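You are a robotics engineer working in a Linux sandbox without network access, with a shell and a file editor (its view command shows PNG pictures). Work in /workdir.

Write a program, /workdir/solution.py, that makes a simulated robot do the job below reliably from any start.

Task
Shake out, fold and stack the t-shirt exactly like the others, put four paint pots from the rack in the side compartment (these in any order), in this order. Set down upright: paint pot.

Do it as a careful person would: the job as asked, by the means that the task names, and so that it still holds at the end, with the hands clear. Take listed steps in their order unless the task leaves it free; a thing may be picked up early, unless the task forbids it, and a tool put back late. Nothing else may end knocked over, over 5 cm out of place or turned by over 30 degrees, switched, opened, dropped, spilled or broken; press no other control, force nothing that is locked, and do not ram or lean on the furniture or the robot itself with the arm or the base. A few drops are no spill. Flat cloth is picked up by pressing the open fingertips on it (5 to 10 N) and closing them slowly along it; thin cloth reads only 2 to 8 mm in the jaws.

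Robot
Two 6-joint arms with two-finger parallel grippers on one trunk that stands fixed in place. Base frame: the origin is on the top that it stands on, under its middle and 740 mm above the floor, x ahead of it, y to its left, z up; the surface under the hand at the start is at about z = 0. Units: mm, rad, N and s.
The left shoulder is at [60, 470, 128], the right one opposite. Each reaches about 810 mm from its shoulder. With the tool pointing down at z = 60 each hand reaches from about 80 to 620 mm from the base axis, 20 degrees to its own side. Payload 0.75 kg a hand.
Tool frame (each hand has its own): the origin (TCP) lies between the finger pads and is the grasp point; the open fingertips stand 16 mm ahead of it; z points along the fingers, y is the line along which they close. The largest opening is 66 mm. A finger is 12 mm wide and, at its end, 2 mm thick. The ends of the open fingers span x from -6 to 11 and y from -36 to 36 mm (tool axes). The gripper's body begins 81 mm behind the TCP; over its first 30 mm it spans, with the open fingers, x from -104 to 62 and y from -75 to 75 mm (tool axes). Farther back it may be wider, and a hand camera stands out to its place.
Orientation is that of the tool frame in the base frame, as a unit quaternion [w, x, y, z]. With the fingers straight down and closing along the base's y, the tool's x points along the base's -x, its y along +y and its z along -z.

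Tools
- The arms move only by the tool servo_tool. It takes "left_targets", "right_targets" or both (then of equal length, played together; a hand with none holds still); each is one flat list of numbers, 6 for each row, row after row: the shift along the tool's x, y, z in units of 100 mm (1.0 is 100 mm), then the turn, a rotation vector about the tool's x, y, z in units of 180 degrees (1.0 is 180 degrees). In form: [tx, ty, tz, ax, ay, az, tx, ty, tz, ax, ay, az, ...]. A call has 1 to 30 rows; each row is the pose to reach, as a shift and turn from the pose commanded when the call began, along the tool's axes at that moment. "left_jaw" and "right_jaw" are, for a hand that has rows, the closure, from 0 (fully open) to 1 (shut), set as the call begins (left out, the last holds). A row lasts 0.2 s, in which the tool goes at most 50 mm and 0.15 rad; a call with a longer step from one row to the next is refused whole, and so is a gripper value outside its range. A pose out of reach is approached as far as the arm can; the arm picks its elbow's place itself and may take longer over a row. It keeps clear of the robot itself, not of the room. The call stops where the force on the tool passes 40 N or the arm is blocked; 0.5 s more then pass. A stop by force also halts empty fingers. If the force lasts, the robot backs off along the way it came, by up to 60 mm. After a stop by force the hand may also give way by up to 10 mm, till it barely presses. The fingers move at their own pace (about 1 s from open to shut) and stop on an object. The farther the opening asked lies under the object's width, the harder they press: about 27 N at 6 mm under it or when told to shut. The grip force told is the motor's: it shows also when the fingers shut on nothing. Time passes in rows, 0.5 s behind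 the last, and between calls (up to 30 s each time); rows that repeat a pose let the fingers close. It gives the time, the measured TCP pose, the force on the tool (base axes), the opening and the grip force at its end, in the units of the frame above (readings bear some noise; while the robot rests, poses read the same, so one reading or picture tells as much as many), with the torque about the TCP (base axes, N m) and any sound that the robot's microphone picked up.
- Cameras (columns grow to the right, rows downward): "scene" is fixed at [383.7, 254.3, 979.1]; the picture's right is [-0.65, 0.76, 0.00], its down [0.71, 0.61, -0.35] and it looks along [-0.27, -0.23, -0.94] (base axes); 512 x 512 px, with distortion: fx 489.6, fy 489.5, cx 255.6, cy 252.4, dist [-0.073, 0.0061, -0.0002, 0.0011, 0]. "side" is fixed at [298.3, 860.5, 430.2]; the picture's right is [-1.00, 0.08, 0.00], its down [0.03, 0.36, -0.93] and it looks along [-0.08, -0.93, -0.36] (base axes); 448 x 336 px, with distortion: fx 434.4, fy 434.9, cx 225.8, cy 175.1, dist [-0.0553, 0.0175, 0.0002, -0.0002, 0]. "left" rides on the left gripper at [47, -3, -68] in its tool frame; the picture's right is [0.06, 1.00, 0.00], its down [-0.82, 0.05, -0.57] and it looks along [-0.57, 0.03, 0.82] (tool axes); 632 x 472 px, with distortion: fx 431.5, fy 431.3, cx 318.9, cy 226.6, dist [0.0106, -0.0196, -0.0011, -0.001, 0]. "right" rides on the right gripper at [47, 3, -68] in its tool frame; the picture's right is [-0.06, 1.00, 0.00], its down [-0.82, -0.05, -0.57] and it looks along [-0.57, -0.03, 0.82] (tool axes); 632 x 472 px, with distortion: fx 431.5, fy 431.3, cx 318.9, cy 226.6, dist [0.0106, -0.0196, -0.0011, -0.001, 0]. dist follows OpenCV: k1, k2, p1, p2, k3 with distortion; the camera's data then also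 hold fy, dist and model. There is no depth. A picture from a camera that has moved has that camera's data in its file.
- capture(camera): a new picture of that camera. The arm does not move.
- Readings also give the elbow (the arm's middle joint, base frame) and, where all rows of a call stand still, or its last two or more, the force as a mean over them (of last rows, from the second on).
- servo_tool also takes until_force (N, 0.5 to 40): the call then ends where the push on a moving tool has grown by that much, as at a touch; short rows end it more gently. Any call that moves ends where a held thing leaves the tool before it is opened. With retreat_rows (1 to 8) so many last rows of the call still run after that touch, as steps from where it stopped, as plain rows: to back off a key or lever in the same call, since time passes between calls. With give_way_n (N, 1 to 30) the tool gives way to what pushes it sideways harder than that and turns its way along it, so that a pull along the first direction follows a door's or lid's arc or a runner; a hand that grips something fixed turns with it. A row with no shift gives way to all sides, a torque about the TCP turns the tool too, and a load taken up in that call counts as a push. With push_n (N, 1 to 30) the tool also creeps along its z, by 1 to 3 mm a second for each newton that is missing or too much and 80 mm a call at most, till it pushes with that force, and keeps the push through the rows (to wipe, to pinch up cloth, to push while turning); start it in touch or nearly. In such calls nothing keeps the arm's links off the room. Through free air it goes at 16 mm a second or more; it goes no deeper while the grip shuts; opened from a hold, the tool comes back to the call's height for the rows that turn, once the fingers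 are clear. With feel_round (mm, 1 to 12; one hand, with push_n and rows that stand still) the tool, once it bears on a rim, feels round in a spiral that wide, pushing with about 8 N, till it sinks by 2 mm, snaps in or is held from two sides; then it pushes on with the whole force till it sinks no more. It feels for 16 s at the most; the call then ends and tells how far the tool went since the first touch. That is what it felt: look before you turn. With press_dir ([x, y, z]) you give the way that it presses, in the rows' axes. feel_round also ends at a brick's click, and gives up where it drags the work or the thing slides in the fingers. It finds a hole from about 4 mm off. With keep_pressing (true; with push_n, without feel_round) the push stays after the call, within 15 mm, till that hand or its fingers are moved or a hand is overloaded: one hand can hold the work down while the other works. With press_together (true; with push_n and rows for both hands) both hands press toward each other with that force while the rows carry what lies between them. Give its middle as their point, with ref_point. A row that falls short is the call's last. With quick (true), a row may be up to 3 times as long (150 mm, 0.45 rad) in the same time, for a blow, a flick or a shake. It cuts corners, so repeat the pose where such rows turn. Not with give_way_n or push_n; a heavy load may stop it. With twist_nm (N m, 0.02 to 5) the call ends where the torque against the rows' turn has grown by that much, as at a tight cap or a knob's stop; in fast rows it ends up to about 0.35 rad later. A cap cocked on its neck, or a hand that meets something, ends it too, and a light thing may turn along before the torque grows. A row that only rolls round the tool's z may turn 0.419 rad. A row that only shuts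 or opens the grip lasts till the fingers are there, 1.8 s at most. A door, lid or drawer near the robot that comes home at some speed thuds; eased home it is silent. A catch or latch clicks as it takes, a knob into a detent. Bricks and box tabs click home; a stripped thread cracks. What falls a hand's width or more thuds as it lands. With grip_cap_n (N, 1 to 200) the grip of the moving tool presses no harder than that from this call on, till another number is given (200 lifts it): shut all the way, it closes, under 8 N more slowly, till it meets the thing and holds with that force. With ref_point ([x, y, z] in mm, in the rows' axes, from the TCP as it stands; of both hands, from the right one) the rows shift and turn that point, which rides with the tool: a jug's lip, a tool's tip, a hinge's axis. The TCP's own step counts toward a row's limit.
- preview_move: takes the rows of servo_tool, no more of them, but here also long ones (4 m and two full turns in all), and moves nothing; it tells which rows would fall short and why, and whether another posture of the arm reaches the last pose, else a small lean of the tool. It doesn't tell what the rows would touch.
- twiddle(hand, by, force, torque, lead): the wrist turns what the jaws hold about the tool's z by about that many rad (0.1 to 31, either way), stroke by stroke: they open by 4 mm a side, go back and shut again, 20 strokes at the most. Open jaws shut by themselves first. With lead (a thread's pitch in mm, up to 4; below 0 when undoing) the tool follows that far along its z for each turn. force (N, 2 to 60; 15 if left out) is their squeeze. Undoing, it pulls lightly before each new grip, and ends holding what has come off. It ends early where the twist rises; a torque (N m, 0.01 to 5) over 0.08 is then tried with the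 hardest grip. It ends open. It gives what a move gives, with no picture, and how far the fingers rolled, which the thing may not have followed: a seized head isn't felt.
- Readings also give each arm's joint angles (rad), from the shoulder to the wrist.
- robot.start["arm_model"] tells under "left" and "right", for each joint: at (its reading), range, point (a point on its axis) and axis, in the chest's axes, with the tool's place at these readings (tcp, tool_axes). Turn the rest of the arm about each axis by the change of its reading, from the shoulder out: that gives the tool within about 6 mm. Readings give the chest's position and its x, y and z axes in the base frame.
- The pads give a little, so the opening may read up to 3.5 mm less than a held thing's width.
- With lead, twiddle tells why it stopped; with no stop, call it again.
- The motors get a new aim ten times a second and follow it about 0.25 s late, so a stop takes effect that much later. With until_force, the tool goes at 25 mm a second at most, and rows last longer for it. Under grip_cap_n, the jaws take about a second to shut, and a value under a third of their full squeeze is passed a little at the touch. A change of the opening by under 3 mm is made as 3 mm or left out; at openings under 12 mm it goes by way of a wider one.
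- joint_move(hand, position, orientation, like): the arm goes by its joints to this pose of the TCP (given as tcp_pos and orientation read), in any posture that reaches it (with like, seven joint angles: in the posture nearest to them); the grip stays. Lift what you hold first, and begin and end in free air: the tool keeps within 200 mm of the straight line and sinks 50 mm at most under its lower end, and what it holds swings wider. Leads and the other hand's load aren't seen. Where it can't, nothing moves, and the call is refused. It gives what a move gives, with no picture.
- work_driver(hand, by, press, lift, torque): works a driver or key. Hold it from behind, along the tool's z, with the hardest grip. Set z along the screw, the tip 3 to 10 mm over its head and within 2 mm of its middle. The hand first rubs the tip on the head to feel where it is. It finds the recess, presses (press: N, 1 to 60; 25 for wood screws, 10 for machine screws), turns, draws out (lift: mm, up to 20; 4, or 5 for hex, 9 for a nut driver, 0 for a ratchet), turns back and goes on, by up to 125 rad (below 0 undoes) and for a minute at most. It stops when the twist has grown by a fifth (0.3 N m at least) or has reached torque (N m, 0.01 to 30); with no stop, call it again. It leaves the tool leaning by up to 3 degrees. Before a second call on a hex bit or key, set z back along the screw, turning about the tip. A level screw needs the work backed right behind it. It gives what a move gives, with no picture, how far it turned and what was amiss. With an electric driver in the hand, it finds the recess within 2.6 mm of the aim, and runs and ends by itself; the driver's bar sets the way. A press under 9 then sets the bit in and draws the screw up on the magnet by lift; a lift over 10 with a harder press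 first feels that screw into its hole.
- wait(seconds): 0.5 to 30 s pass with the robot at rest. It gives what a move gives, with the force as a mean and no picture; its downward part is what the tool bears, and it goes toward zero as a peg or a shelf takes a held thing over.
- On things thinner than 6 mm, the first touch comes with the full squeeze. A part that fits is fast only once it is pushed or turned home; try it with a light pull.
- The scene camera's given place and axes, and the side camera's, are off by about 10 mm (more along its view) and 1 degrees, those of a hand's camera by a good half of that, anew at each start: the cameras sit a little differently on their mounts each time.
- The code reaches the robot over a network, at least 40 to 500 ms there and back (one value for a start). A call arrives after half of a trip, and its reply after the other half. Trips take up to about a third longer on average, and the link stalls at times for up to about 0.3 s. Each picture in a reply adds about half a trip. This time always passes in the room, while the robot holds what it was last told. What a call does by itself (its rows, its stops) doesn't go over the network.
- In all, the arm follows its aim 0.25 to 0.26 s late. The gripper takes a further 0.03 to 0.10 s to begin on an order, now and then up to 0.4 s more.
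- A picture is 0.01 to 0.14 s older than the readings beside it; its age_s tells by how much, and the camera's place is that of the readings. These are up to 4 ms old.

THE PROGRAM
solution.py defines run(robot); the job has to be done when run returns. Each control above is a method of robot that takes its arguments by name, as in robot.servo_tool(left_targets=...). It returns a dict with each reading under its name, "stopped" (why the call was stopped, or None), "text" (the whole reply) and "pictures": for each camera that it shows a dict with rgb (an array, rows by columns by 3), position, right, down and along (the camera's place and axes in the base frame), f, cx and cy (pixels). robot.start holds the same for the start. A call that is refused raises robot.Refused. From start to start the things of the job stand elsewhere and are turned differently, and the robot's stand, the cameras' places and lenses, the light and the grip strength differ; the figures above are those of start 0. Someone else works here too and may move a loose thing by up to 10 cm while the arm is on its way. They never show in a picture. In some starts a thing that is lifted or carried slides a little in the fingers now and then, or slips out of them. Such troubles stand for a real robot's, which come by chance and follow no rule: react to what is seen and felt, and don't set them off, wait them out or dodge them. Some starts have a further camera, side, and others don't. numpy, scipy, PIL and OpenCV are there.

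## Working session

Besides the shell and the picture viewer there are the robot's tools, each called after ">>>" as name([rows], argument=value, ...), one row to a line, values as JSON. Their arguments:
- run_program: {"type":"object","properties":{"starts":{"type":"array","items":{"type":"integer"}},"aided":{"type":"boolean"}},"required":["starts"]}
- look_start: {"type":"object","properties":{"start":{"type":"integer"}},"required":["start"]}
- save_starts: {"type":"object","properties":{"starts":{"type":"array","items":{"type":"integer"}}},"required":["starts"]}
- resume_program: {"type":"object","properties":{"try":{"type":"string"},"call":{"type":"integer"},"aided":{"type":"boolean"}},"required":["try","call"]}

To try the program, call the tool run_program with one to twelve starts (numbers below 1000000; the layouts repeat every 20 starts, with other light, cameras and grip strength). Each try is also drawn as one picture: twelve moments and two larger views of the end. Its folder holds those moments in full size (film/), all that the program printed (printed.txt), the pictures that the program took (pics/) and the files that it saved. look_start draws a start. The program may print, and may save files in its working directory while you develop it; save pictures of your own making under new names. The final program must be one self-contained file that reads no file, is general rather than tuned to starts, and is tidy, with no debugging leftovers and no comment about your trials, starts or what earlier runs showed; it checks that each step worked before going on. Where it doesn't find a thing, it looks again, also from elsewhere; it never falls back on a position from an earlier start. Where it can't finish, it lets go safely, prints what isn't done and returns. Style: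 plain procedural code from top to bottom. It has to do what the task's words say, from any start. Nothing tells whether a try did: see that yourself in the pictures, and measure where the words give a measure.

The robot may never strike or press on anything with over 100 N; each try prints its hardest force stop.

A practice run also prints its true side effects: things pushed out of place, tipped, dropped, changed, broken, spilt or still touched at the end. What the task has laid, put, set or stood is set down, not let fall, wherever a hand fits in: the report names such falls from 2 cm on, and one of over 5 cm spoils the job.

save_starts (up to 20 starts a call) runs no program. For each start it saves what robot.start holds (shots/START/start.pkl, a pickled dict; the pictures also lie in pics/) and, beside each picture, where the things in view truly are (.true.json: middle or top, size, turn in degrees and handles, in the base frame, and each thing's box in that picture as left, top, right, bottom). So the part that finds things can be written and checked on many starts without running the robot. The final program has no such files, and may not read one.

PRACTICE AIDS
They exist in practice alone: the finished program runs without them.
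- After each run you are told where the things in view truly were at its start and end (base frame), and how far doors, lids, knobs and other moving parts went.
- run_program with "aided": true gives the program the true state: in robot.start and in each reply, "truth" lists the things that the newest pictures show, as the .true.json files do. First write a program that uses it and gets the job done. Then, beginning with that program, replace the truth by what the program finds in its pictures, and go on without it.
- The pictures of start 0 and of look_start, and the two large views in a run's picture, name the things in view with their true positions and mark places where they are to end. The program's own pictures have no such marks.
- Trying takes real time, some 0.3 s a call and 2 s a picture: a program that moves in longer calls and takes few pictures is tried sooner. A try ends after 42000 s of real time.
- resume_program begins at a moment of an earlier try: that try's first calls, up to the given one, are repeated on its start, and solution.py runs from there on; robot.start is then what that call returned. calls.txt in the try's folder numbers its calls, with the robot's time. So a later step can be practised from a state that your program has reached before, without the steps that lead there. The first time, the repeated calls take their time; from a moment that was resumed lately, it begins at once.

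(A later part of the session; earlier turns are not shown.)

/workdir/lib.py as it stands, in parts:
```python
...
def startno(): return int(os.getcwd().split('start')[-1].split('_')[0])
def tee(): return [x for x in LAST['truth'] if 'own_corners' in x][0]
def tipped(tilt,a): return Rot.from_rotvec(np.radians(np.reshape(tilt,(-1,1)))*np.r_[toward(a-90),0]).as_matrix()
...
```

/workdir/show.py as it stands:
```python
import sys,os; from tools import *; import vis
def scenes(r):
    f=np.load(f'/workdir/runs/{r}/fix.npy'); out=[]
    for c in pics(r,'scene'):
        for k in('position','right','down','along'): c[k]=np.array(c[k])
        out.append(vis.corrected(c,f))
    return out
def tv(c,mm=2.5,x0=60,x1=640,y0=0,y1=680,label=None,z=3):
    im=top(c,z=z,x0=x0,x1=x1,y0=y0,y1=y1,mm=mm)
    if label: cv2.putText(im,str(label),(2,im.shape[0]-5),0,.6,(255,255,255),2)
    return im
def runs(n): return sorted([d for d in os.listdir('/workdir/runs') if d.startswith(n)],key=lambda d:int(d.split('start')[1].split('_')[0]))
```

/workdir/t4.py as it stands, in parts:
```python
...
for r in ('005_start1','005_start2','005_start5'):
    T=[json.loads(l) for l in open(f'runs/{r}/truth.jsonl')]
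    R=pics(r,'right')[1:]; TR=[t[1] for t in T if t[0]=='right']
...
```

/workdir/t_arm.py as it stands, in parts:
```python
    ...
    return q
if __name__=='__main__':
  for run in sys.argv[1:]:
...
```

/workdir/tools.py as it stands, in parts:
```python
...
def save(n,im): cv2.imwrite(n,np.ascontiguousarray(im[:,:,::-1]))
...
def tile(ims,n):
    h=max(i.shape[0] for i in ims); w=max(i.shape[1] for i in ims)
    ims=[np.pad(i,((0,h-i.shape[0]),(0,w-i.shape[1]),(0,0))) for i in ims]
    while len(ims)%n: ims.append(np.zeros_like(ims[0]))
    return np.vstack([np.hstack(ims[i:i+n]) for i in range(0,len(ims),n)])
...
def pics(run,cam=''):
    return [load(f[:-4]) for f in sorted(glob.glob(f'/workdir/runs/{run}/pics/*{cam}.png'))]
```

>>> run_program(starts=[0,1,2,3,4,5,6,7,8,9,10,11], aided=true)

```text
start 0: the program ran to its end; ended at 218 s after 113 calls; force stops 0; side effects: none; picture: runs/007_start0/film.png
truly, at the start (base frame, mm): teal t-shirt middle [325.0, 336.0, 30.0], its own corners (two of the hem, then the upper outer ends) [[371.0, 270.0, 2.0], [352.0, 351.0, 5.0], [390.0, 394.0, 1.0], [310.0, 232.0, 1.0]], the middle of its top edge [266.0, 418.0, 9.0], 18% lying open; paint pot middle [151.0, -168.0, 30.0], turned 85.0 degrees; side compartment top [376.0, -11.0, 4.0], turned 88.0 degrees; paint pot middle [166.0, 12.0, 30.0], turned 85.0 degrees; paint pot middle [161.0, -48.0, 30.0], turned 85.0 degrees; paint pot middle [156.0, -108.0, 30.0], turned 85.0 degrees; folded t-shirt middle [374.0, -183.0, 35.0], turned 89.0 degrees; gift box middle [372.0, -136.0, 15.0], turned 88.0 degrees; folded t-shirt middle [368.0, -183.0, 14.0], turned 87.0 degrees; rack middle [158.0, -78.0, 5.0], turned 85.0 degrees
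truly, at the end (base frame, mm): teal t-shirt middle [261.0, 450.0, 15.0], its own corners (two of the hem, then the upper outer ends) [[325.0, 666.0, 16.0], [313.0, 479.0, 42.0], [177.0, 251.0, 1.0], [195.0, 360.0, 41.0]], the middle of its top edge [154.0, 307.0, 2.0], 30% lying open; paint pot middle [151.0, -168.0, 30.0], turned 85.0 degrees; side compartment top [376.0, -11.0, 4.0], turned 88.0 degrees; paint pot middle [166.0, 12.0, 30.0], turned 85.0 degrees; paint pot middle [161.0, -48.0, 30.0], turned 85.0 degrees; paint pot middle [156.0, -108.0, 30.0], turned 85.0 degrees; folded t-shirt middle [374.0, -183.0, 35.0], turned 89.0 degrees; folded t-shirt middle [368.0, -183.0, 14.0], turned 87.0 degrees; gift box middle [372.0, -136.0, 15.0], turned 88.0 degrees
/workdir/lib.py:9: RuntimeWarning: invalid value encountered in divide
  def unit(v): v=np.asarray(v,float); return v/np.linalg.norm(v)

start 1: the program crashed; ended at 286 s after 131 calls; force stops 0; side effects: tee on the floor; picture: runs/007_start1/film.png
truly, at the start (base frame, mm): teal t-shirt middle [315.0, 335.0, 30.0], its own corners (two of the hem, then the upper outer ends) [[244.0, 298.0, 2.0], [327.0, 307.0, 5.0], [364.0, 264.0, 1.0], [215.0, 364.0, 1.0]], the middle of its top edge [404.0, 383.0, 9.0], 17% lying open; paint pot middle [140.0, -189.0, 30.0], turned 91.0 degrees; side compartment top [371.0, -31.0, 4.0], turned 90.0 degrees; paint pot middle [136.0, -9.0, 30.0], turned 91.0 degrees; paint pot middle [139.0, -129.0, 30.0], turned 91.0 degrees; paint pot middle [137.0, -69.0, 30.0], turned 91.0 degrees; folded t-shirt middle [374.0, -203.0, 35.0], turned 90.0 degrees; gift box middle [370.0, -156.0, 15.0], turned 90.0 degrees; folded t-shirt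 middle [368.0, -204.0, 14.0], turned 89.0 degrees; rack middle [138.0, -99.0, 5.0], turned 91.0 degrees
truly, at the end (base frame, mm): teal t-shirt middle [503.0, 182.0, -725.0], its own corners (two of the hem, then the upper outer ends) [[378.0, 204.0, -725.0], [502.0, 323.0, -736.0], [754.0, 125.0, -734.0], [391.0, 241.0, -726.0]], the middle of its top edge [616.0, 146.0, -730.0], 40% lying open; paint pot middle [140.0, -189.0, 30.0], turned 91.0 degrees; side compartment top [371.0, -31.0, 4.0], turned 90.0 degrees; paint pot middle [136.0, -9.0, 30.0], turned 91.0 degrees; paint pot middle [139.0, -129.0, 30.0], turned 91.0 degrees; paint pot middle [137.0, -69.0, 30.0], turned 91.0 degrees; folded t-shirt middle [374.0, -203.0, 35.0], turned 90.0 degrees; folded t-shirt middle [368.0, -204.0, 14.0], turned 89.0 degrees; rack middle [138.0, -99.0, 5.0], turned 91.0 degrees; gift box middle [370.0, -156.0, 15.0], turned 90.0 degrees
/workdir/lib.py:9: RuntimeWarning: invalid value encountered in divide
  def unit(v): v=np.asarray(v,float); return v/np.linalg.norm(v)
Traceback (most recent call last):
  File "solution.py", line 73, in run
    k=3 if rnd==0 else min([k for k in range(4) if radius('left',oc[k])>150 and up[k]>-15],key=lambda k:ins[k][1])
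                       ~~~^^^^^^^^^^^^^^^^^^^^^^^^^^^^^^^^^^^^^^^^^^^^^^^^^^^^^^^^^^^^^^^^^^^^^^^^^^^^^^^^^^^^^^^^
ValueError: min() iterable argument is empty

start 2: the program ran to its end; ended at 231 s after 99 calls; force stops 0; side effects: none; picture: runs/007_start2/film.png
truly, at the start (base frame, mm): teal t-shirt middle [324.0, 345.0, 30.0], its own corners (two of the hem, then the upper outer ends) [[391.0, 390.0, 2.0], [310.0, 372.0, 5.0], [268.0, 411.0, 1.0], [427.0, 328.0, 1.0]], the middle of its top edge [241.0, 288.0, 9.0], 17% lying open; paint pot middle [150.0, -110.0, 30.0], turned 89.0 degrees; side compartment top [358.0, -20.0, 4.0], turned 89.0 degrees; paint pot middle [151.0, -50.0, 30.0], turned 89.0 degrees; paint pot middle [148.0, -170.0, 30.0], turned 89.0 degrees; paint pot middle [153.0, 10.0, 30.0], turned 89.0 degrees; folded t-shirt middle [359.0, -192.0, 35.0], turned 90.0 degrees; gift box middle [356.0, -145.0, 15.0], turned 89.0 degrees; folded t-shirt middle [353.0, -193.0, 14.0], turned 88.0 degrees; rack middle [150.0, -80.0, 5.0], turned 89.0 degrees
truly, at the end (base frame, mm): teal t-shirt middle [403.0, 335.0, 6.0], its own corners (two of the hem, then the upper outer ends) [[554.0, 53.0, 4.0], [446.0, 239.0, 15.0], [463.0, 629.0, 8.0], [200.0, 185.0, 7.0]], the middle of its top edge [260.0, 462.0, 4.0], 70% lying open; paint pot middle [150.0, -110.0, 30.0], turned 89.0 degrees; side compartment top [358.0, -20.0, 4.0], turned 89.0 degrees; paint pot middle [151.0, -50.0, 30.0], turned 89.0 degrees; paint pot middle [148.0, -170.0, 30.0], turned 89.0 degrees; paint pot middle [153.0, 10.0, 30.0], turned 89.0 degrees; folded t-shirt middle [359.0, -192.0, 35.0], turned 90.0 degrees; folded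 t-shirt middle [353.0, -193.0, 14.0], turned 88.0 degrees; gift box middle [356.0, -145.0, 15.0], turned 89.0 degrees
/workdir/lib.py:9: RuntimeWarning: invalid value encountered in divide
  def unit(v): v=np.asarray(v,float); return v/np.linalg.norm(v)

start 3: the program ran to its end; ended at 329 s after 158 calls; force stops 0; side effects: none; picture: runs/007_start3/film.png
truly, at the start (base frame, mm): teal t-shirt middle [314.0, 343.0, 30.0], its own corners (two of the hem, then the upper outer ends) [[260.0, 403.0, 2.0], [290.0, 325.0, 5.0], [258.0, 278.0, 1.0], [316.0, 448.0, 1.0]], the middle of its top edge [383.0, 269.0, 9.0], 18% lying open; paint pot middle [150.0, -123.0, 30.0], turned 88.0 degrees; side compartment top [370.0, -28.0, 4.0], turned 91.0 degrees; paint pot middle [152.0, -63.0, 30.0], turned 88.0 degrees; paint pot middle [147.0, -182.0, 30.0], turned 88.0 degrees; paint pot middle [155.0, -3.0, 30.0], turned 88.0 degrees; folded t-shirt middle [378.0, -200.0, 35.0], turned 92.0 degrees; gift box middle [373.0, -153.0, 15.0], turned 91.0 degrees; rack middle [151.0, -93.0, 5.0], turned 88.0 degrees; folded t-shirt middle [370.0, -203.0, 14.0], turned 90.0 degrees
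truly, at the end (base frame, mm): teal t-shirt middle [406.0, 391.0, 8.0], its own corners (two of the hem, then the upper outer ends) [[200.0, 190.0, 4.0], [192.0, 527.0, 5.0], [473.0, 635.0, 21.0], [514.0, 160.0, 12.0]], the middle of its top edge [445.0, 389.0, 2.0], 69% lying open; paint pot middle [150.0, -123.0, 30.0], turned 88.0 degrees; side compartment top [370.0, -28.0, 4.0], turned 91.0 degrees; paint pot middle [152.0, -63.0, 30.0], turned 88.0 degrees; paint pot middle [147.0, -182.0, 30.0], turned 88.0 degrees; paint pot middle [155.0, -3.0, 30.0], turned 88.0 degrees; folded t-shirt middle [378.0, -200.0, 35.0], turned 92.0 degrees; folded t-shirt middle [370.0, -203.0, 14.0], turned 90.0 degrees; gift box middle [373.0, -153.0, 15.0], turned 91.0 degrees
/workdir/lib.py:9: RuntimeWarning: invalid value encountered in divide
  def unit(v): v=np.asarray(v,float); return v/np.linalg.norm(v)

start 4: the program ran to its end; ended at 213 s after 103 calls; force stops 0; side effects: none; picture: runs/007_start4/film.png
truly, at the start (base frame, mm): teal t-shirt middle [325.0, 335.0, 30.0], its own corners (two of the hem, then the upper outer ends) [[365.0, 266.0, 2.0], [353.0, 348.0, 5.0], [394.0, 387.0, 1.0], [301.0, 234.0, 1.0]], the middle of its top edge [273.0, 422.0, 9.0], 17% lying open; paint pot middle [136.0, -56.0, 30.0], turned 92.0 degrees; side compartment top [358.0, -6.0, 4.0], turned 96.0 degrees; paint pot middle [138.0, -116.0, 30.0], turned 92.0 degrees; paint pot middle [134.0, 4.0, 30.0], turned 92.0 degrees; paint pot middle [140.0, -176.0, 30.0], turned 92.0 degrees; folded t-shirt middle [379.0, -177.0, 35.0], turned 96.0 degrees; gift box middle [370.0, -131.0, 15.0], turned 96.0 degrees; folded t-shirt middle [369.0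, -184.0, 14.0], turned 95.0 degrees; rack middle [137.0, -86.0, 5.0], turned 92.0 degrees
truly, at the end (base frame, mm): teal t-shirt middle [461.0, 393.0, 14.0], its own corners (two of the hem, then the upper outer ends) [[552.0, 158.0, 5.0], [511.0, 315.0, 11.0], [451.0, 658.0, 35.0], [540.0, 197.0, 26.0]], the middle of its top edge [388.0, 421.0, 13.0], 32% lying open; paint pot middle [136.0, -56.0, 30.0], turned 92.0 degrees; side compartment top [356.0, -7.0, 4.0], turned 96.0 degrees; paint pot middle [138.0, -116.0, 30.0], turned 92.0 degrees; paint pot middle [134.0, 4.0, 30.0], turned 92.0 degrees; paint pot middle [140.0, -176.0, 30.0], turned 92.0 degrees; folded t-shirt middle [378.0, -178.0, 35.0], turned 97.0 degrees; folded t-shirt middle [369.0, -185.0, 14.0], turned 95.0 degrees; gift box middle [369.0, -132.0, 15.0], turned 96.0 degrees
/workdir/lib.py:9: RuntimeWarning: invalid value encountered in divide
  def unit(v): v=np.asarray(v,float); return v/np.linalg.norm(v)

start 5: the program ran to its end; ended at 277 s after 150 calls; force stops 0; side effects: none; picture: runs/007_start5/film.png
truly, at the start (base frame, mm): teal t-shirt middle [324.0, 345.0, 30.0], its own corners (two of the hem, then the upper outer ends) [[391.0, 389.0, 2.0], [310.0, 372.0, 5.0], [269.0, 411.0, 1.0], [427.0, 327.0, 1.0]], the middle of its top edge [240.0, 288.0, 9.0], 17% lying open; paint pot middle [154.0, -123.0, 30.0], turned 96.0 degrees; side compartment top [365.0, 5.0, 4.0], turned 90.0 degrees; paint pot middle [159.0, -182.0, 30.0], turned 96.0 degrees; paint pot middle [148.0, -63.0, 30.0], turned 96.0 degrees; paint pot middle [142.0, -3.0, 30.0], turned 96.0 degrees; folded t-shirt middle [369.0, -167.0, 35.0], turned 91.0 degrees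; gift box middle [365.0, -120.0, 15.0], turned 90.0 degrees; folded t-shirt middle [363.0, -169.0, 14.0], turned 89.0 degrees; rack middle [151.0, -93.0, 5.0], turned 96.0 degrees
truly, at the end (base frame, mm): teal t-shirt middle [434.0, 371.0, 9.0], its own corners (two of the hem, then the upper outer ends) [[562.0, 116.0, 8.0], [447.0, 289.0, 15.0], [470.0, 631.0, 21.0], [268.0, 199.0, 5.0]], the middle of its top edge [297.0, 482.0, 2.0], 56% lying open; paint pot middle [154.0, -123.0, 30.0], turned 96.0 degrees; side compartment top [355.0, -6.0, 4.0], turned 90.0 degrees; paint pot middle [159.0, -182.0, 30.0], turned 96.0 degrees; paint pot middle [148.0, -63.0, 30.0], turned 96.0 degrees; paint pot middle [142.0, -3.0, 30.0], turned 96.0 degrees; folded t-shirt middle [359.0, -178.0, 35.0], turned 91.0 degrees; folded t-shirt middle [353.0, -180.0, 14.0], turned 90.0 degrees; gift box middle [355.0, -131.0, 15.0], turned 90.0 degrees
/workdir/lib.py:9: RuntimeWarning: invalid value encountered in divide
  def unit(v): v=np.asarray(v,float); return v/np.linalg.norm(v)

start 6: the program ran to its end; ended at 259 s after 125 calls; force stops 0; side effects: tee is still touched; picture: runs/007_start6/film.png
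truly, at the start (base frame, mm): teal t-shirt middle [318.0, 334.0, 30.0], its own corners (two of the hem, then the upper outer ends) [[272.0, 268.0, 2.0], [341.0, 314.0, 5.0], [394.0, 293.0, 1.0], [216.0, 312.0, 1.0]], the middle of its top edge [374.0, 418.0, 9.0], 17% lying open; paint pot middle [138.0, -172.0, 30.0], turned 87.0 degrees; side compartment top [362.0, -26.0, 4.0], turned 89.0 degrees; paint pot middle [148.0, 8.0, 30.0], turned 87.0 degrees; paint pot middle [145.0, -52.0, 30.0], turned 87.0 degrees; paint pot middle [141.0, -112.0, 30.0], turned 87.0 degrees; gift box middle [360.0, -152.0, 15.0], turned 89.0 degrees; folded t-shirt middle [362.0, -199.0, 35.0], turned 89.0 degrees; folded t-shirt middle [357.0, -199.0, 14.0], turned 88.0 degrees; rack middle [143.0, -82.0, 5.0], turned 87.0 degrees
truly, at the end (base frame, mm): teal t-shirt middle [261.0, 585.0, 21.0], its own corners (two of the hem, then the upper outer ends) [[256.0, 629.0, 1.0], [250.0, 467.0, 1.0], [299.0, 490.0, 1.0], [464.0, 622.0, 5.0]], the middle of its top edge [228.0, 617.0, 24.0], 29% lying open; paint pot middle [138.0, -172.0, 30.0], turned 87.0 degrees; side compartment top [362.0, -26.0, 4.0], turned 89.0 degrees; paint pot middle [148.0, 8.0, 30.0], turned 87.0 degrees; paint pot middle [145.0, -52.0, 30.0], turned 87.0 degrees; paint pot middle [141.0, -112.0, 30.0], turned 87.0 degrees; folded t-shirt middle [362.0, -199.0, 35.0], turned 89.0 degrees; folded t-shirt middle [357.0, -199.0, 14.0], turned 88.0 degrees; gift box middle [360.0, -152.0, 15.0], turned 89.0 degrees
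/workdir/lib.py:9: RuntimeWarning: invalid value encountered in divide
  def unit(v): v=np.asarray(v,float); return v/np.linalg.norm(v)

start 7: the program ran to its end; ended at 338 s after 166 calls; force stops 0; side effects: none; picture: runs/007_start7/film.png
truly, at the start (base frame, mm): teal t-shirt middle [317.0, 334.0, 30.0], its own corners (two of the hem, then the upper outer ends) [[256.0, 281.0, 2.0], [334.0, 309.0, 5.0], [381.0, 277.0, 1.0], [212.0, 338.0, 1.0]], the middle of its top edge [391.0, 402.0, 9.0], 17% lying open; paint pot middle [150.0, -54.0, 30.0], turned 91.0 degrees; side compartment top [365.0, -19.0, 4.0], turned 87.0 degrees; paint pot middle [152.0, -174.0, 30.0], turned 91.0 degrees; paint pot middle [149.0, 6.0, 30.0], turned 91.0 degrees; paint pot middle [151.0, -114.0, 30.0], turned 91.0 degrees; folded t-shirt middle [360.0, -191.0, 35.0], turned 88.0 degrees; gift box middle [359.0, -144.0, 15.0], turned 87.0 degrees; rack middle [150.0, -84.0, 5.0], turned 91.0 degrees; folded t-shirt middle [354.0, -191.0, 14.0], turned 87.0 degrees
truly, at the end (base frame, mm): teal t-shirt middle [412.0, 349.0, 6.0], its own corners (two of the hem, then the upper outer ends) [[334.0, 400.0, 2.0], [474.0, 632.0, 2.0], [190.0, 440.0, 5.0], [552.0, 88.0, 13.0]], the middle of its top edge [309.0, 188.0, 2.0], 68% lying open; paint pot middle [150.0, -54.0, 30.0], turned 91.0 degrees; side compartment top [365.0, -19.0, 4.0], turned 87.0 degrees; paint pot middle [152.0, -174.0, 30.0], turned 91.0 degrees; paint pot middle [149.0, 6.0, 30.0], turned 91.0 degrees; paint pot middle [151.0, -114.0, 30.0], turned 91.0 degrees; folded t-shirt middle [360.0, -191.0, 35.0], turned 88.0 degrees; folded t-shirt middle [354.0, -191.0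, 14.0], turned 87.0 degrees; gift box middle [359.0, -144.0, 15.0], turned 87.0 degrees
/workdir/lib.py:9: RuntimeWarning: invalid value encountered in divide
  def unit(v): v=np.asarray(v,float); return v/np.linalg.norm(v)

start 8: the program ran to its end; ended at 228 s after 135 calls; force stops 0; side effects: none; picture: runs/007_start8/film.png
truly, at the start (base frame, mm): teal t-shirt middle [314.0, 337.0, 30.0], its own corners (two of the hem, then the upper outer ends) [[234.0, 328.0, 2.0], [314.0, 307.0, 5.0], [334.0, 253.0, 1.0], [230.0, 400.0, 1.0]], the middle of its top edge [414.0, 350.0, 9.0], 17% lying open; paint pot middle [137.0, -183.0, 30.0], turned 83.0 degrees; side compartment top [370.0, -28.0, 4.0], turned 89.0 degrees; paint pot middle [144.0, -124.0, 30.0], turned 83.0 degrees; paint pot middle [151.0, -64.0, 30.0], turned 83.0 degrees; paint pot middle [158.0, -4.0, 30.0], turned 83.0 degrees; folded t-shirt middle [370.0, -200.0, 35.0], turned 89.0 degrees; gift box middle [367.0, -154.0, 15.0], turned 89.0 degrees; folded t-shirt middle [364.0, -201.0, 14.0], turned 88.0 degrees; rack middle [147.0, -94.0, 5.0], turned 83.0 degrees
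truly, at the end (base frame, mm): teal t-shirt middle [357.0, 125.0, 23.0], its own corners (two of the hem, then the upper outer ends) [[436.0, -16.0, 13.0], [552.0, -18.0, 11.0], [380.0, 121.0, 1.0], [203.0, 274.0, 2.0]], the middle of its top edge [232.0, 208.0, 5.0], 25% lying open; paint pot middle [137.0, -183.0, 30.0], turned 83.0 degrees; side compartment top [370.0, -28.0, 4.0], turned 89.0 degrees; paint pot middle [144.0, -124.0, 30.0], turned 83.0 degrees; paint pot middle [151.0, -64.0, 30.0], turned 83.0 degrees; paint pot middle [158.0, -4.0, 30.0], turned 83.0 degrees
/workdir/lib.py:9: RuntimeWarning: invalid value encountered in divide
  def unit(v): v=np.asarray(v,float); return v/np.linalg.norm(v)

start 9: the program ran to its end; ended at 317 s after 144 calls; force stops 0; side effects: none; picture: runs/007_start9/film.png
truly, at the start (base frame, mm): teal t-shirt middle [321.0, 333.0, 30.0], its own corners (two of the hem, then the upper outer ends) [[308.0, 254.0, 2.0], [351.0, 325.0, 5.0], [407.0, 330.0, 1.0], [238.0, 270.0, 1.0]], the middle of its top edge [336.0, 433.0, 9.0], 17% lying open; paint pot middle [154.0, -110.0, 30.0], turned 91.0 degrees; side compartment top [355.0, 2.0, 4.0], turned 91.0 degrees; paint pot middle [155.0, -170.0, 30.0], turned 91.0 degrees; paint pot middle [153.0, 10.0, 30.0], turned 91.0 degrees; paint pot middle [153.0, -50.0, 30.0], turned 91.0 degrees; folded t-shirt middle [363.0, -169.0, 35.0], turned 92.0 degrees; gift box middle [358.0, -123.0, 15.0], turned 91.0 degrees; folded t-shirt middle [356.0, -173.0, 14.0], turned 91.0 degrees; rack middle [154.0, -80.0, 5.0], turned 91.0 degrees
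truly, at the end (base frame, mm): teal t-shirt middle [401.0, 330.0, 6.0], its own corners (two of the hem, then the upper outer ends) [[462.0, 621.0, 2.0], [326.0, 368.0, 2.0], [563.0, 65.0, 12.0], [181.0, 433.0, 2.0]], the middle of its top edge [306.0, 177.0, 2.0], 66% lying open; paint pot middle [154.0, -110.0, 30.0], turned 91.0 degrees; side compartment top [354.0, 2.0, 4.0], turned 92.0 degrees; paint pot middle [155.0, -170.0, 30.0], turned 91.0 degrees; paint pot middle [153.0, 10.0, 30.0], turned 91.0 degrees; paint pot middle [153.0, -50.0, 30.0], turned 91.0 degrees; folded t-shirt middle [363.0, -170.0, 35.0], turned 92.0 degrees; folded t-shirt middle [355.0, -174.0, 14.0], turned 91.0 degrees; gift box middle [357.0, -124.0, 15.0], turned 92.0 degrees
/workdir/lib.py:9: RuntimeWarning: invalid value encountered in divide
  def unit(v): v=np.asarray(v,float); return v/np.linalg.norm(v)

start 10: the program ran to its end; ended at 210 s after 100 calls; force stops 0; side effects: none; picture: runs/007_start10/film.png
truly, at the start (base frame, mm): teal t-shirt middle [326.0, 336.0, 30.0], its own corners (two of the hem, then the upper outer ends) [[373.0, 271.0, 2.0], [352.0, 351.0, 5.0], [389.0, 395.0, 1.0], [312.0, 232.0, 1.0]], the middle of its top edge [265.0, 417.0, 9.0], 18% lying open; paint pot middle [154.0, -9.0, 30.0], turned 93.0 degrees; side compartment top [378.0, -8.0, 4.0], turned 90.0 degrees; paint pot middle [157.0, -69.0, 30.0], turned 93.0 degrees; paint pot middle [163.0, -189.0, 30.0], turned 93.0 degrees; paint pot middle [160.0, -129.0, 30.0], turned 93.0 degrees; folded t-shirt middle [383.0, -180.0, 35.0], turned 91.0 degrees; gift box middle [379.0, -133.0, 15.0], turned 90.0 degrees; rack middle [158.0, -99.0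, 5.0], turned 93.0 degrees; folded t-shirt middle [376.0, -183.0, 14.0], turned 90.0 degrees
truly, at the end (base frame, mm): teal t-shirt middle [492.0, 135.0, -9.0], its own corners (two of the hem, then the upper outer ends) [[599.0, 151.0, -224.0], [626.0, 112.0, -73.0], [314.0, 209.0, 2.0], [524.0, 153.0, 1.0]], the middle of its top edge [345.0, 170.0, 3.0], 18% lying open; paint pot middle [154.0, -9.0, 30.0], turned 93.0 degrees; side compartment top [378.0, -8.0, 4.0], turned 90.0 degrees; paint pot middle [157.0, -69.0, 30.0], turned 93.0 degrees; paint pot middle [163.0, -189.0, 30.0], turned 93.0 degrees; paint pot middle [160.0, -129.0, 30.0], turned 93.0 degrees; rack middle [158.0, -99.0, 5.0], turned 93.0 degrees; folded t-shirt middle [383.0, -180.0, 35.0], turned 91.0 degrees; folded t-shirt middle [376.0, -183.0, 14.0], turned 90.0 degrees; gift box middle [379.0, -133.0, 15.0], turned 90.0 degrees
/workdir/lib.py:9: RuntimeWarning: invalid value encountered in divide
  def unit(v): v=np.asarray(v,float); return v/np.linalg.norm(v)

start 11: the program ran to its end; ended at 243 s after 133 calls; force stops 0; side effects: tee on the floor; picture: runs/007_start11/film.png
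truly, at the start (base frame, mm): teal t-shirt middle [325.0, 344.0, 30.0], its own corners (two of the hem, then the upper outer ends) [[399.0, 375.0, 2.0], [316.0, 373.0, 5.0], [282.0, 419.0, 1.0], [423.0, 308.0, 1.0]], the middle of its top edge [233.0, 304.0, 9.0], 17% lying open; paint pot middle [155.0, -170.0, 30.0], turned 90.0 degrees; side compartment top [380.0, -23.0, 4.0], turned 89.0 degrees; paint pot middle [155.0, 10.0, 30.0], turned 90.0 degrees; paint pot middle [155.0, -50.0, 30.0], turned 90.0 degrees; paint pot middle [155.0, -110.0, 30.0], turned 90.0 degrees; folded t-shirt middle [381.0, -195.0, 35.0], turned 90.0 degrees; rack middle [155.0, -80.0, 5.0], turned 90.0 degrees; gift box middle [378.0, -148.0, 15.0], turned 89.0 degrees; folded t-shirt middle [375.0, -196.0, 14.0], turned 88.0 degrees
truly, at the end (base frame, mm): teal t-shirt middle [595.0, 218.0, -730.0], its own corners (two of the hem, then the upper outer ends) [[428.0, 29.0, -738.0], [693.0, 65.0, -732.0], [849.0, 296.0, -730.0], [402.0, 277.0, -718.0]], the middle of its top edge [612.0, 348.0, -731.0], 54% lying open; paint pot middle [155.0, -170.0, 30.0], turned 90.0 degrees; side compartment top [380.0, -23.0, 4.0], turned 89.0 degrees; paint pot middle [155.0, 10.0, 30.0], turned 90.0 degrees; paint pot middle [155.0, -50.0, 30.0], turned 90.0 degrees; paint pot middle [155.0, -110.0, 30.0], turned 90.0 degrees; folded t-shirt middle [375.0, -196.0, 14.0], turned 88.0 degrees; folded t-shirt middle [381.0, -195.0, 35.0], turned 90.0 degrees; gift box middle [378.0, -148.0, 15.0], turned 89.0 degrees
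/workdir/lib.py:9: RuntimeWarning: invalid value encountered in divide
  def unit(v): v=np.asarray(v,float); return v/np.linalg.norm(v)
```

```bash
cd /workdir; for s in 0 1 2 3 4 5 6 7 8 9 10 11; do echo "== $s: $(grep -E "^ROUND|^STOP|^tip|span" runs/007_start$s/log.txt | sed -e 's/ROUND \(.\) \([0-9.]*\) print.*/\n  R\1:\2/' -e 's/STOP stopped in row/STOP/' -e 's/the held thing left.*/slip/' -e 's/np.float64//g' -e 's/\([0-9]\)\.[0-9]\{3,\}/\1/g' -e 's/tip \[[^]]*\]/tip/' | tr -d '\n' | cut -c1-600)"; done; sed -n 1,45p runs/007_start3/log.txt | cut -c1-170
```

```text
== 0:   R0:0.18tip 425  R1:0.58tip 485  R2:0.74   span ((331), (162))  R3:0.97   span ((360), (62))  R4:0.93tip 420  R5:0.35tip 421
== 1:   R0:0.17tip 432  R1:0.53tip 432  R2:0.59tip 460  R3:0.5tip 497  R4:0.62   span ((336), (-19))  R5:0.4
== 2:   R0:0.17tip 274  R1:0.25tip 378  R2:0.35tip 342  R3:0.32tip 249  R4:0.24tip 376  R5:0.34tip 520
== 3:   R0:0.18tip 445STOP 4 (right hand): slip  R1:0.2tip 450  R2:0.71tip 486  R3:0.69tip 478  R4:0.7tip 481  R5:0.67tip 481
== 4:   R0:0.17tip 263  R1:0.22tip 320  R2:0.26tip 335  R3:0.27tip 341  R4:0.27tip 333  R5:0.27tip 472
== 5:   R0:0.17tip 301  R1:0.28tip 455  R2:0.67tip 500  R3:0.64tip 509  R4:0.55tip 515  R5:0.68tip 469
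== 6:   R0:0.17tip 275  R1:0.22tip 272  R2:0.25tip 451STOP 4 (right hand): slip  R3:0.18tip 419  R4:0.32tip 494  R5:0.75tip 475
== 7:   R0:0.17tip 448  R1:0.54tip 471  R2:0.65tip 520  R3:0.66tip 524  R4:0.65tip 512  R5:0.66tip 516
== 8:   R0:0.17tip 427  R1:0.44tip 472  R2:0.51tip 501  R3:0.56   span ((335), (-24))  R4:0.25   span ((637), (-69))  R5:0.25   span ((1745), (-80))
== 9:   R0:0.17tip 398  R1:0.3tip 470  R2:0.51tip 488  R3:0.38tip 499  R4:0.29tip 514  R5:0.69tip 538
== 10:   R0:0.18tip 249  R1:0.21tip 286  R2:0.3tip 357  R3:0.3tip 355  R4:0.29tip 529  R5:0.69   span ((365), (-19))
== 11:   R0:0.17tip 409  R1:0.32tip 440  R2:0.56tip 427  R3:0.37tip 458  R4:0.5tip 480  R5:0.57   span ((331), (-15))
#1[2s] jump t=3.4  | l [402 659 342] e=[ 2 -1  2] a=1 F=[-10  -6 -10] w=65.9 | r [281 -62 279] e=[ 0  0 -1] a=0 F=[5 9 6] w=65.9 [-0.504, 0.223, 0.0, 0.883, -0.002, 2.047
#2[2s] jump t=5.6  | l [402 659 342] e=[ 2 -1  2] a=1 F=[-8 -4 -8] w=65.9 | r [ 281 -428  280] e=[1 2 0] a=1 F=[5 3 5] w=65.9 [0.188, -0.419, 0.0, 1.812, 0.0, 1.761, -0.1
#3[1s] t=6.5  | l [402 659 342] e=[ 2 -1  2] a=1 F=[-7 -5 -8] w=65.9 | r [ 281 -428  279] e=[ 1  2 -1] a=1 F=[5 2 4] w=65.9
#4 cap scene TRUE [[260, 403, 2], [290, 325, 5], [258, 278, 1], [316, 448, 1]] [383, 269, 9] 0.18 88.0
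#5 cap left TRUE [[260, 403, 2], [290, 325, 5], [258, 278, 1], [316, 448, 1]] [383, 269, 9] 0.18 88.0
ROUND 0 0.18 print 0
   exposed [0.66, 1.0, 0.61, 0.67]
#6[9s] t=12.0  | l [314 437  47] e=[-3  1  6] a=0 F=[ 1 -1  3] w=38.2 | r [ 281 -428  279] e=[ 1  2 -1] a=1 F=[3 3 3] w=65.9
#7[31s] t=13.3  | l [321 436  23] e=[ 0  2 10] a=0 F=[-8  2 22] w=37.8 | r [ 281 -428  279] e=[ 1  2 -1] a=1 F=[4 2 3] w=65.9
   pinch miss ('left', [3.3, 0.5, 4.0], 18.4)
#8[73s] t=15.4  | l [324 434  21] e=[ 3 -1  8] a=1 F=[-2 -1 17] w=3.6 | r [ 281 -428  279] e=[ 1  2 -1] a=1 F=[3 1 3] w=65.9
#9[121s] t=20.0  | l [221 124 637] e=[ 6 -6 -3] a=2 F=[ 3 -4  9] w=3.2 | r [ 280 -429  279] e=[ 0  1 -1] a=1 F=[3 2 3] w=65.9
#10 cap side TRUE [[285, 157, 333], [204, 43, 158], [218, 109, 173], [219, 132, 577]] [314, 53, 400] 0.11 638.0
#11[59s] t=23.4  | l [213 122 641] e=[-2 -8  1] a=1 F=[  0   7 -15] w=3.2 | r [ 280 -429  279] e=[ 0  1 -1] a=1 F=[2 2 0] w=65.9
#12 cap side TRUE [[284, 161, 340], [199, 72, 160], [213, 135, 177], [211, 133, 583]] [297, 50, 402] 0.1 642.0
#13[107s] t=28.8  | l [325 661  44] e=[-5 -9 -1] a=2 F=[-5 -4  0] w=3.2 | r [ 280 -429  278] e=[ 0  1 -2] a=1 F=[2 1 0] w=65.9
#14 cap scene TRUE [[265, 474, 2], [202, 217, 2], [245, 272, 1], [298, 649, 1]] [343, 419, 2] 0.4 39.0
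tip [204. 216.] 445.8032292795884
#15[127s] t=34.5  | l [327 663  43] e=[-3 -7 -2] a=1 F=[-1 -2  0] w=3.2 | r [213 220  55] e=[ 3 -2 11] a=1 F=[ 1 -2  3] w=38.2
#16[24s] t=35.7  | l [327 663  43] e=[-3 -7 -2] a=1 F=[-2 -2  0] w=3.2 | r [210 222  25] e=[ 3 -2 19] a=1 F=[1 4 7] w=37.8
   pinch miss ('right', [0.3, 0.6, 2.6], 4.8)
#17[140s] t=41.4  | l [327 664  44] e=[-3 -6 -2] a=1 F=[-2 -1  0] w=3.2 | r [197 226  24] e=[-10   2  18] a=1 F=[0 8 6] w=4.0
#18[64s] t=44.2  | l [200 536 416] e=[ 1  1 -4] a=2 F=[ 0  1 -5] w=3.2 | r [153  84 415] e=[ 3  9 -5] a=3 F=[ 3 16 11] w=3.6
#19[16s] t=45.2  | l [201 554 418] e=[ 1 -1 -2] a=1 F=[ 0 -3 -8] w=3.2 | r [152  84 415] e=[ 2  9 -5] a=2 F=[ 3 15  9] w=3.6
   stretch 483 472 -3.2 16.0
#20[15s] t=46.2  | l [202 574 417] e=[ 0 -1 -3] a=1 F=[-1 -4 -7] w=3.2 | r [152  84 415] e=[ 2 10 -5] a=2 F=[ 3 15  8] w=3.6
   stretch 503 492 -4.8 15.5
#21[17s] t=47.2  | l [205 593 418] e=[ 0 -2 -2] a=1 F=[-2 -4 -8] w=3.2 | r [152  85 416] e=[ 2 10 -4] a=2 F=[ 2 15  8] w=3.6
   stretch 523 511 -4.3 15.3
#22[19s] t=48.2  | l [207 612 418] e=[ 1 -3 -2] a=1 F=[-2 -7 -9] w=3.2 | r [152  85 416] e=[ 2 10 -4] a=2 F=[ 2 14  8] w=3.6
   stretch 543 530 -7.3 14.7
#23[21s] t=49.2  | l [212 629 418] e=[ 3 -6 -2] a=2 F=[-1 -8 -8] w=3.2 | r [152  85 416] e=[ 2 10 -4] a=2 F=[ 2 14  6] w=3.6
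   stretch 563 547 -9.0 14.5
#24 cap side TRUE [[165, 383, 231], [156, 89, 402], [190, 293, 105], [175, 633, 349]] [203, 525, 172] 0.15 414.0
#25[50s] t=52.0 stopped in row 4 (right hand): the held thing left the tool; the commanded pose is now the | l [213 635 403] e=[  4   0 -17] a=1 F=[1 3 6] w=3.2 | r [150 
STOP stopped in row 4 (right hand): the held thing left the tool; the commanded pose is now the measured one
#26[28s] t=53.6  | l [213 634 402] e=[0 0 0] a=0 F=[3 1 5] w=42.1 | r [150  74 407] e=[0 0 0] a=0 F=[2 9 8] w=42.5
#27[41s] t=55.7  | l [208 627 549] e=[ 0 -3  2] a=0 F=[ 0  0 -6] w=42.1 | r [146  54 545] e=[0 5 5] a=1 F=[ 0  2 -3] w=42.5
#28[46s] t=59.7  | l [399 660 346] e=[-1  0  6] a=1 F=[-10  -5 -10] w=65.9 | r [ 281 -429  277] e=[ 1  1 -3] a=2 F=[6 2 5] w=65.9
#29 cap scene TRUE [[158, 692, 2], [148, 537, 5], [242, 772, 1], [254, 704, 14]] [228, 574, 15] 0.2 100.0
#30 cap left TRUE [[158, 692, 2], [148, 537, 5], [242, 772, 1], [254, 704, 14]] [228, 574, 15] 0.2 100.0
ROUND 1 0.2 print 0
   exposed [0.01, 0.38, 0.0, 0.06]
#31[82s] t=66.8  | l [239 764  50] e=[-2  2 10] a=0 F=[0 0 3] w=38.2 | r [ 281 -430  276] e=[ 1  0 -4] a=2 F=[1 1 0] w=65.9
#32[14s] t=68.0  | l [243 762  18] e=[-1  2 10] a=0 F=[0 1 4] w=38.2 | r [ 281 -430  276] e=[ 1  0 -4] a=2 F=[2 1 0] w=65.9
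```

```bash
cd /workdir && cat > t5.py <<'E'
from show import *
import re
def looks(r):
    """scene pictures with kind and truth"""
    T=[json.loads(l) for l in open(f'runs/{r}/truth.jsonl')]; sc=scenes(r)[1:]; out=[]; i=0
    for k,t in enumerate(T):
        if t[0]=='scene':
            tee=[x for x in t[1] or [] if 'own_corners' in x]
            out.append((sc[i],k+1<len(T) and T[k+1][0]=='left',tee[0] if tee else None)); i+=1
    return out
def marked(c,t,label,mm=3.2,x0=0,x1=620,y0=-20,y1=740):
    im=top(c,z=3,x0=x0,x1=x1,y0=y0,y1=y1,mm=mm,grid=False)
    if t:
        for n,p in zip('HhsSN',t['own_corners']+[t['neck']]): cv2.putText(im,n,(int((y1-p[1])/mm)-4,int((x1-p[0])/mm)+4),0,.45,(255,255,0),1)
    cv2.putText(im,str(label),(2,im.shape[0]-5),0,.5,(255,255,255),1); return im
if __name__=='__main__':
    ims=[]
    for s in sys.argv[2:]:
        L=[x for x in looks(f'{sys.argv[1]}_start{s}') if x[1]][1:7]
        row=[marked(c,t,f'{s}.{i+1} {t["lies_open"] if t else ""}') for i,(c,_,t) in enumerate(L)]
        ims+=row+[0*row[0]]*(6-len(row))
    save('v/a.png',tile(ims,6))
E
python t5.py 007 0 3 5 7 9 1 2 8
```

```text
(no output)
```

View /workdir/v/a.png

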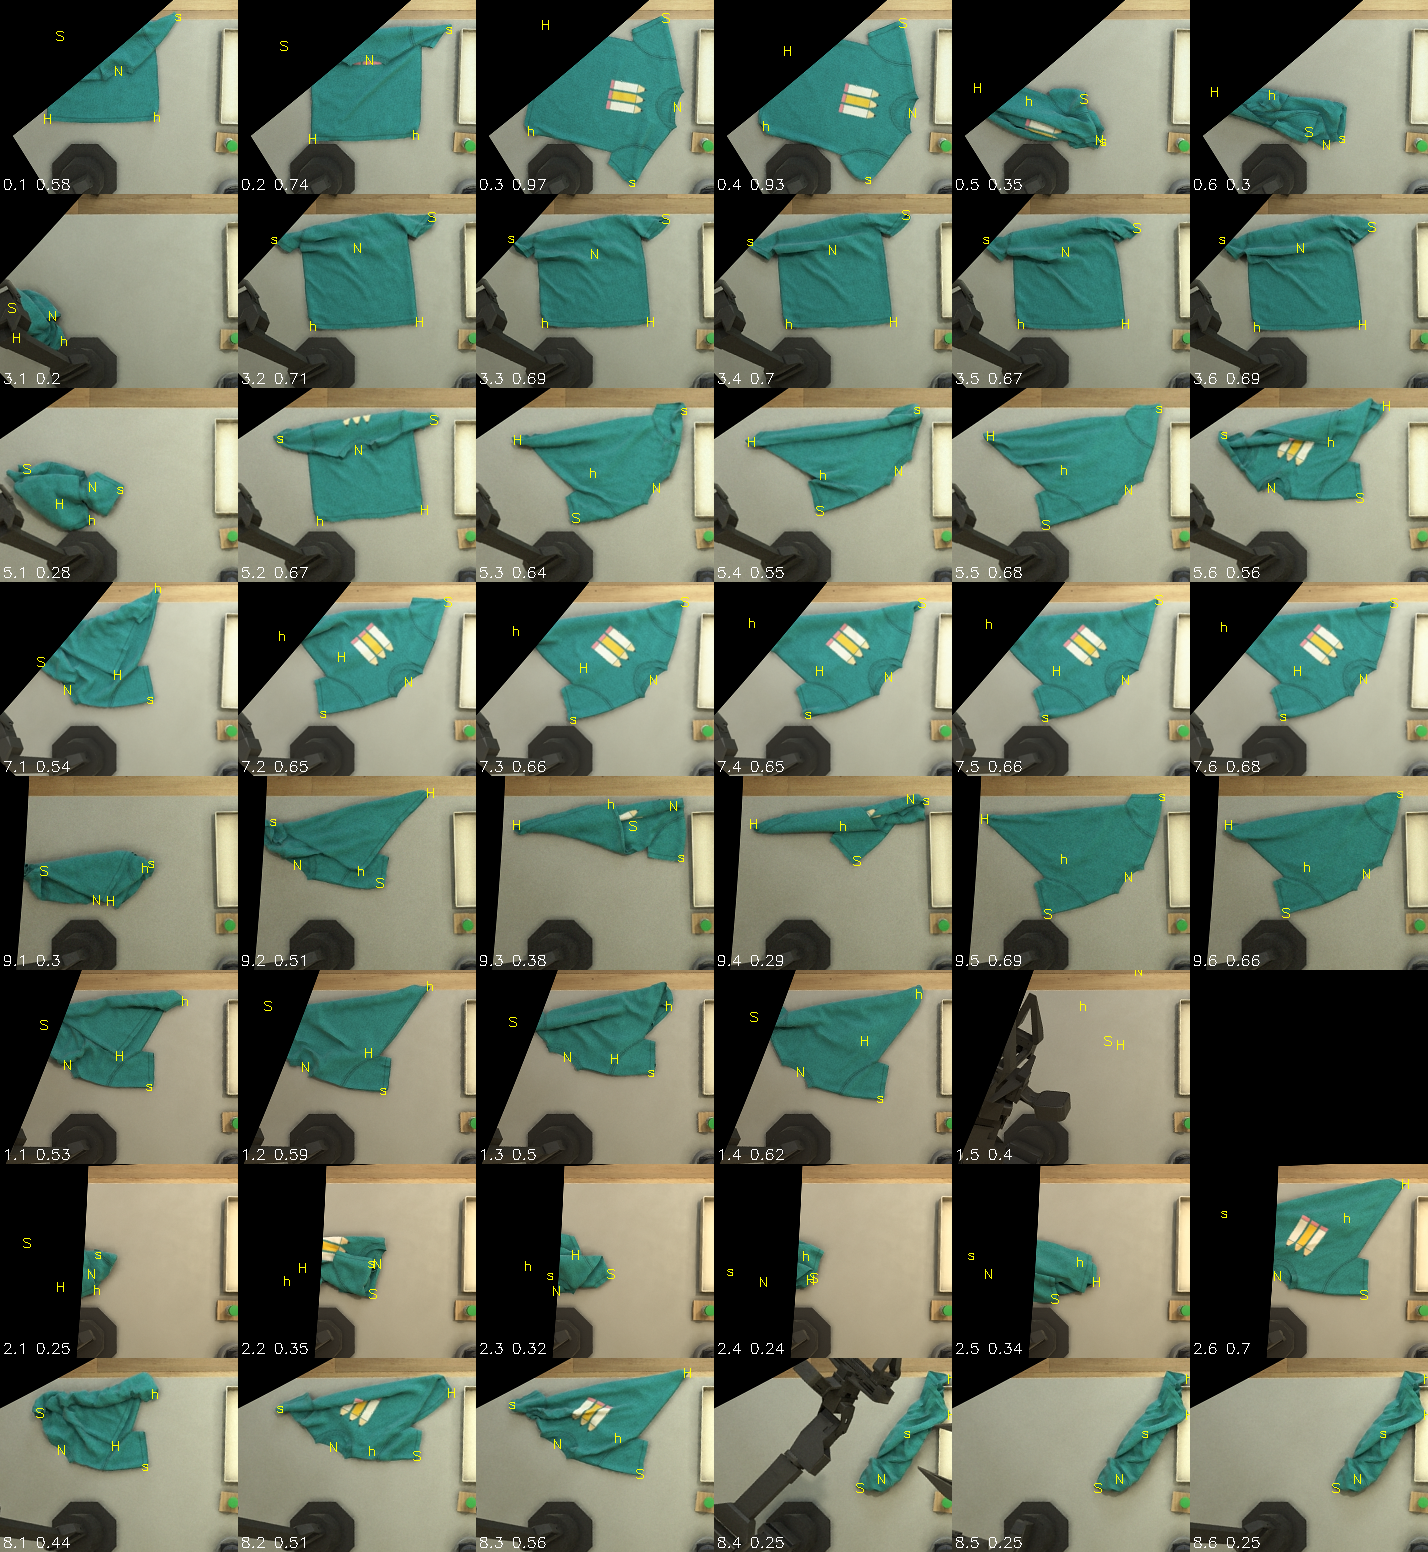

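```bash
cd /workdir && for s in 1 11; do grep -B9 -A8 "span" runs/007_start$s/log.txt | cut -c1-175 | sed -e 's/ a=[0-9]*//g' ; done | grep -v "cap left" | head -36; grep -B1 "^ROUND [34]" runs/007_start0/log.txt; grep -A1 "^ROUND [2]" runs/007_start3/log.txt
cat > t1.py <<'E'
from t5 import *
L=[x for x in looks('007_start0') if x[1]]
ims=[tv(L[k][0],mm=1.,x0=0,x1=600,y0=20,y1=640) for k in (3,4)]
ims.append(pics('007_start0','left')[4]['rgb'])
save('v/a.png',tile(ims,3))
E
python t1.py
```

```text
   exposed [1.0, 0.49, 0.33, 0.0]
#117[3s] t=254.2  | l [532 108  50] e=[-3  3  8] F=[-14  11  -1] w=38.0 | r [225 207  56] e=[ 2 -3 12] F=[0 0 3] w=37.7
#118[5s] t=255.6  | l [536 105  19] e=[-3  3 11] F=[-8  7  3] w=38.0 | r [225 210  18] e=[ 3 -4 13] F=[-1 -8  4] w=37.7
   pinch miss ('right', [1.7, -0.6, -4.6], 0.9) ('left', [0.6, -0.1, -0.5], 4.4)
#119[8s] t=256.6  | l [536 105  19] e=[-3  3 11] F=[-4  3  3] w=38.0 | r [225 212  17] e=[ 4 -3 22] F=[ -3 -15   6] w=37.7
   pinch miss ('right', [2.1, 0.8, -5.2], 3.3) ('left', [0.9, -0.4, -0.5], 4.8)
#120[8s] t=257.9  | l [536 105  19] e=[-3  3 11] F=[-4  4  4] w=38.0 | r [226 214  17] e=[ 4  0 28] F=[-1 -9  9] w=37.7
   pinch miss ('right', [2.4, 3.0, -5.2], 6.1) ('left', [0.9, -0.5, -0.6], 5.9)
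#121[49s] t=263.8  | l [537 103  19] e=[-2  1 11] F=[ 5 -3  5] w=6.0 | r [230 214  17] e=[ 8  0 28] F=[ 1 -1  9] w=3.0
   span (np.float64(336.6699405832508), np.float64(-19.49884920626701))
  !! out of reach left [583.  68. 581.] 10
  !! out of reach left [589.  73. 581.] 12
  !! out of reach left [595.  77. 581.] 13
  !! out of reach left [600.  82. 581.] 15
  !! out of reach left [600.  82. 581.] 15
  !! out of reach left [604.  86. 581.] 15
  !! out of reach left [609.  91. 581.] 16
  !! out of reach left [613.  96. 581.] 17
   exposed [0.99, 0.28, 0.32, 0.0]
#119[4s] t=219.9  | l [534 140  54] e=[-3  1 13] F=[0 1 2] w=37.7 | r [223 222  55] e=[ 1 -3 11] F=[0 3 3] w=38.1
#120[4s] t=220.9  | l [537 138  19] e=[-2  1 17] F=[ 9 -7 11] w=37.7 | r [223 223  12] e=[ 3 -6  7] F=[ -4 -20   3] w=38.1
   pinch miss ('right', [1.4, -2.4, -9.6], -0.1) ('left', [0.5, -0.7, -0.1], 8.8)
#121[4s] t=221.6  | l [538 138  19] e=[-2  1 17] F=[ 9 -7 11] w=37.7 | r [224 226  12] e=[ 4 -2 17] F=[-1 -8  6] w=38.1
   pinch miss ('right', [2.6, 1.0, -10.0], 2.5) ('left', [0.7, -0.7, -0.1], 8.2)
#122[6s] t=222.6  | l [538 138  19] e=[-2  1 17] F=[ 9 -5 10] w=37.7 | r [225 229  12] e=[ 4  0 24] F=[ 0 -3  8] w=38.1
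   pinch miss ('right', [3.0, 3.7, -10.3], 5.1) ('left', [0.7, -0.7, -0.1], 8.1)
#123[10s] t=223.9  | l [541 143  19] e=[ 1  6 16] F=[13 -7 11] w=4.1 | r [232 227  12] e=[11 -1 24] F=[ -2 -15   9] w=2.2
   span (np.float64(331.7591144506657), np.float64(-15.955156222584677))
  !! out of reach left [626. 131. 581.] 10
  !! out of reach left [629. 135. 581.] 11
  !! out of reach left [633. 140. 581.] 12
  !! out of reach left [637. 144. 581.] 13
  !! out of reach left [641. 148. 581.] 14
  !! out of reach left [645. 153. 581.] 15
  !! out of reach left [645. 153. 581.] 15
  !! out of reach left [648. 157. 581.] 15
#72 cap left TRUE [[539, 522, 2], [199, 567, 2], [36, 238, 12], [562, 133, 4]] [275, 100, 2] 0.97 18.0
ROUND 3 0.97 print 2253
--
#85 cap left TRUE [[456, 507, 1], [216, 575, 1], [45, 247, 11], [544, 137, 3]] [257, 109, 2] 0.93 34.0
ROUND 4 0.93 print 2299
ROUND 2 0.71 print 0
   exposed [0.26, 0.38, 0.18, 0.32]
```

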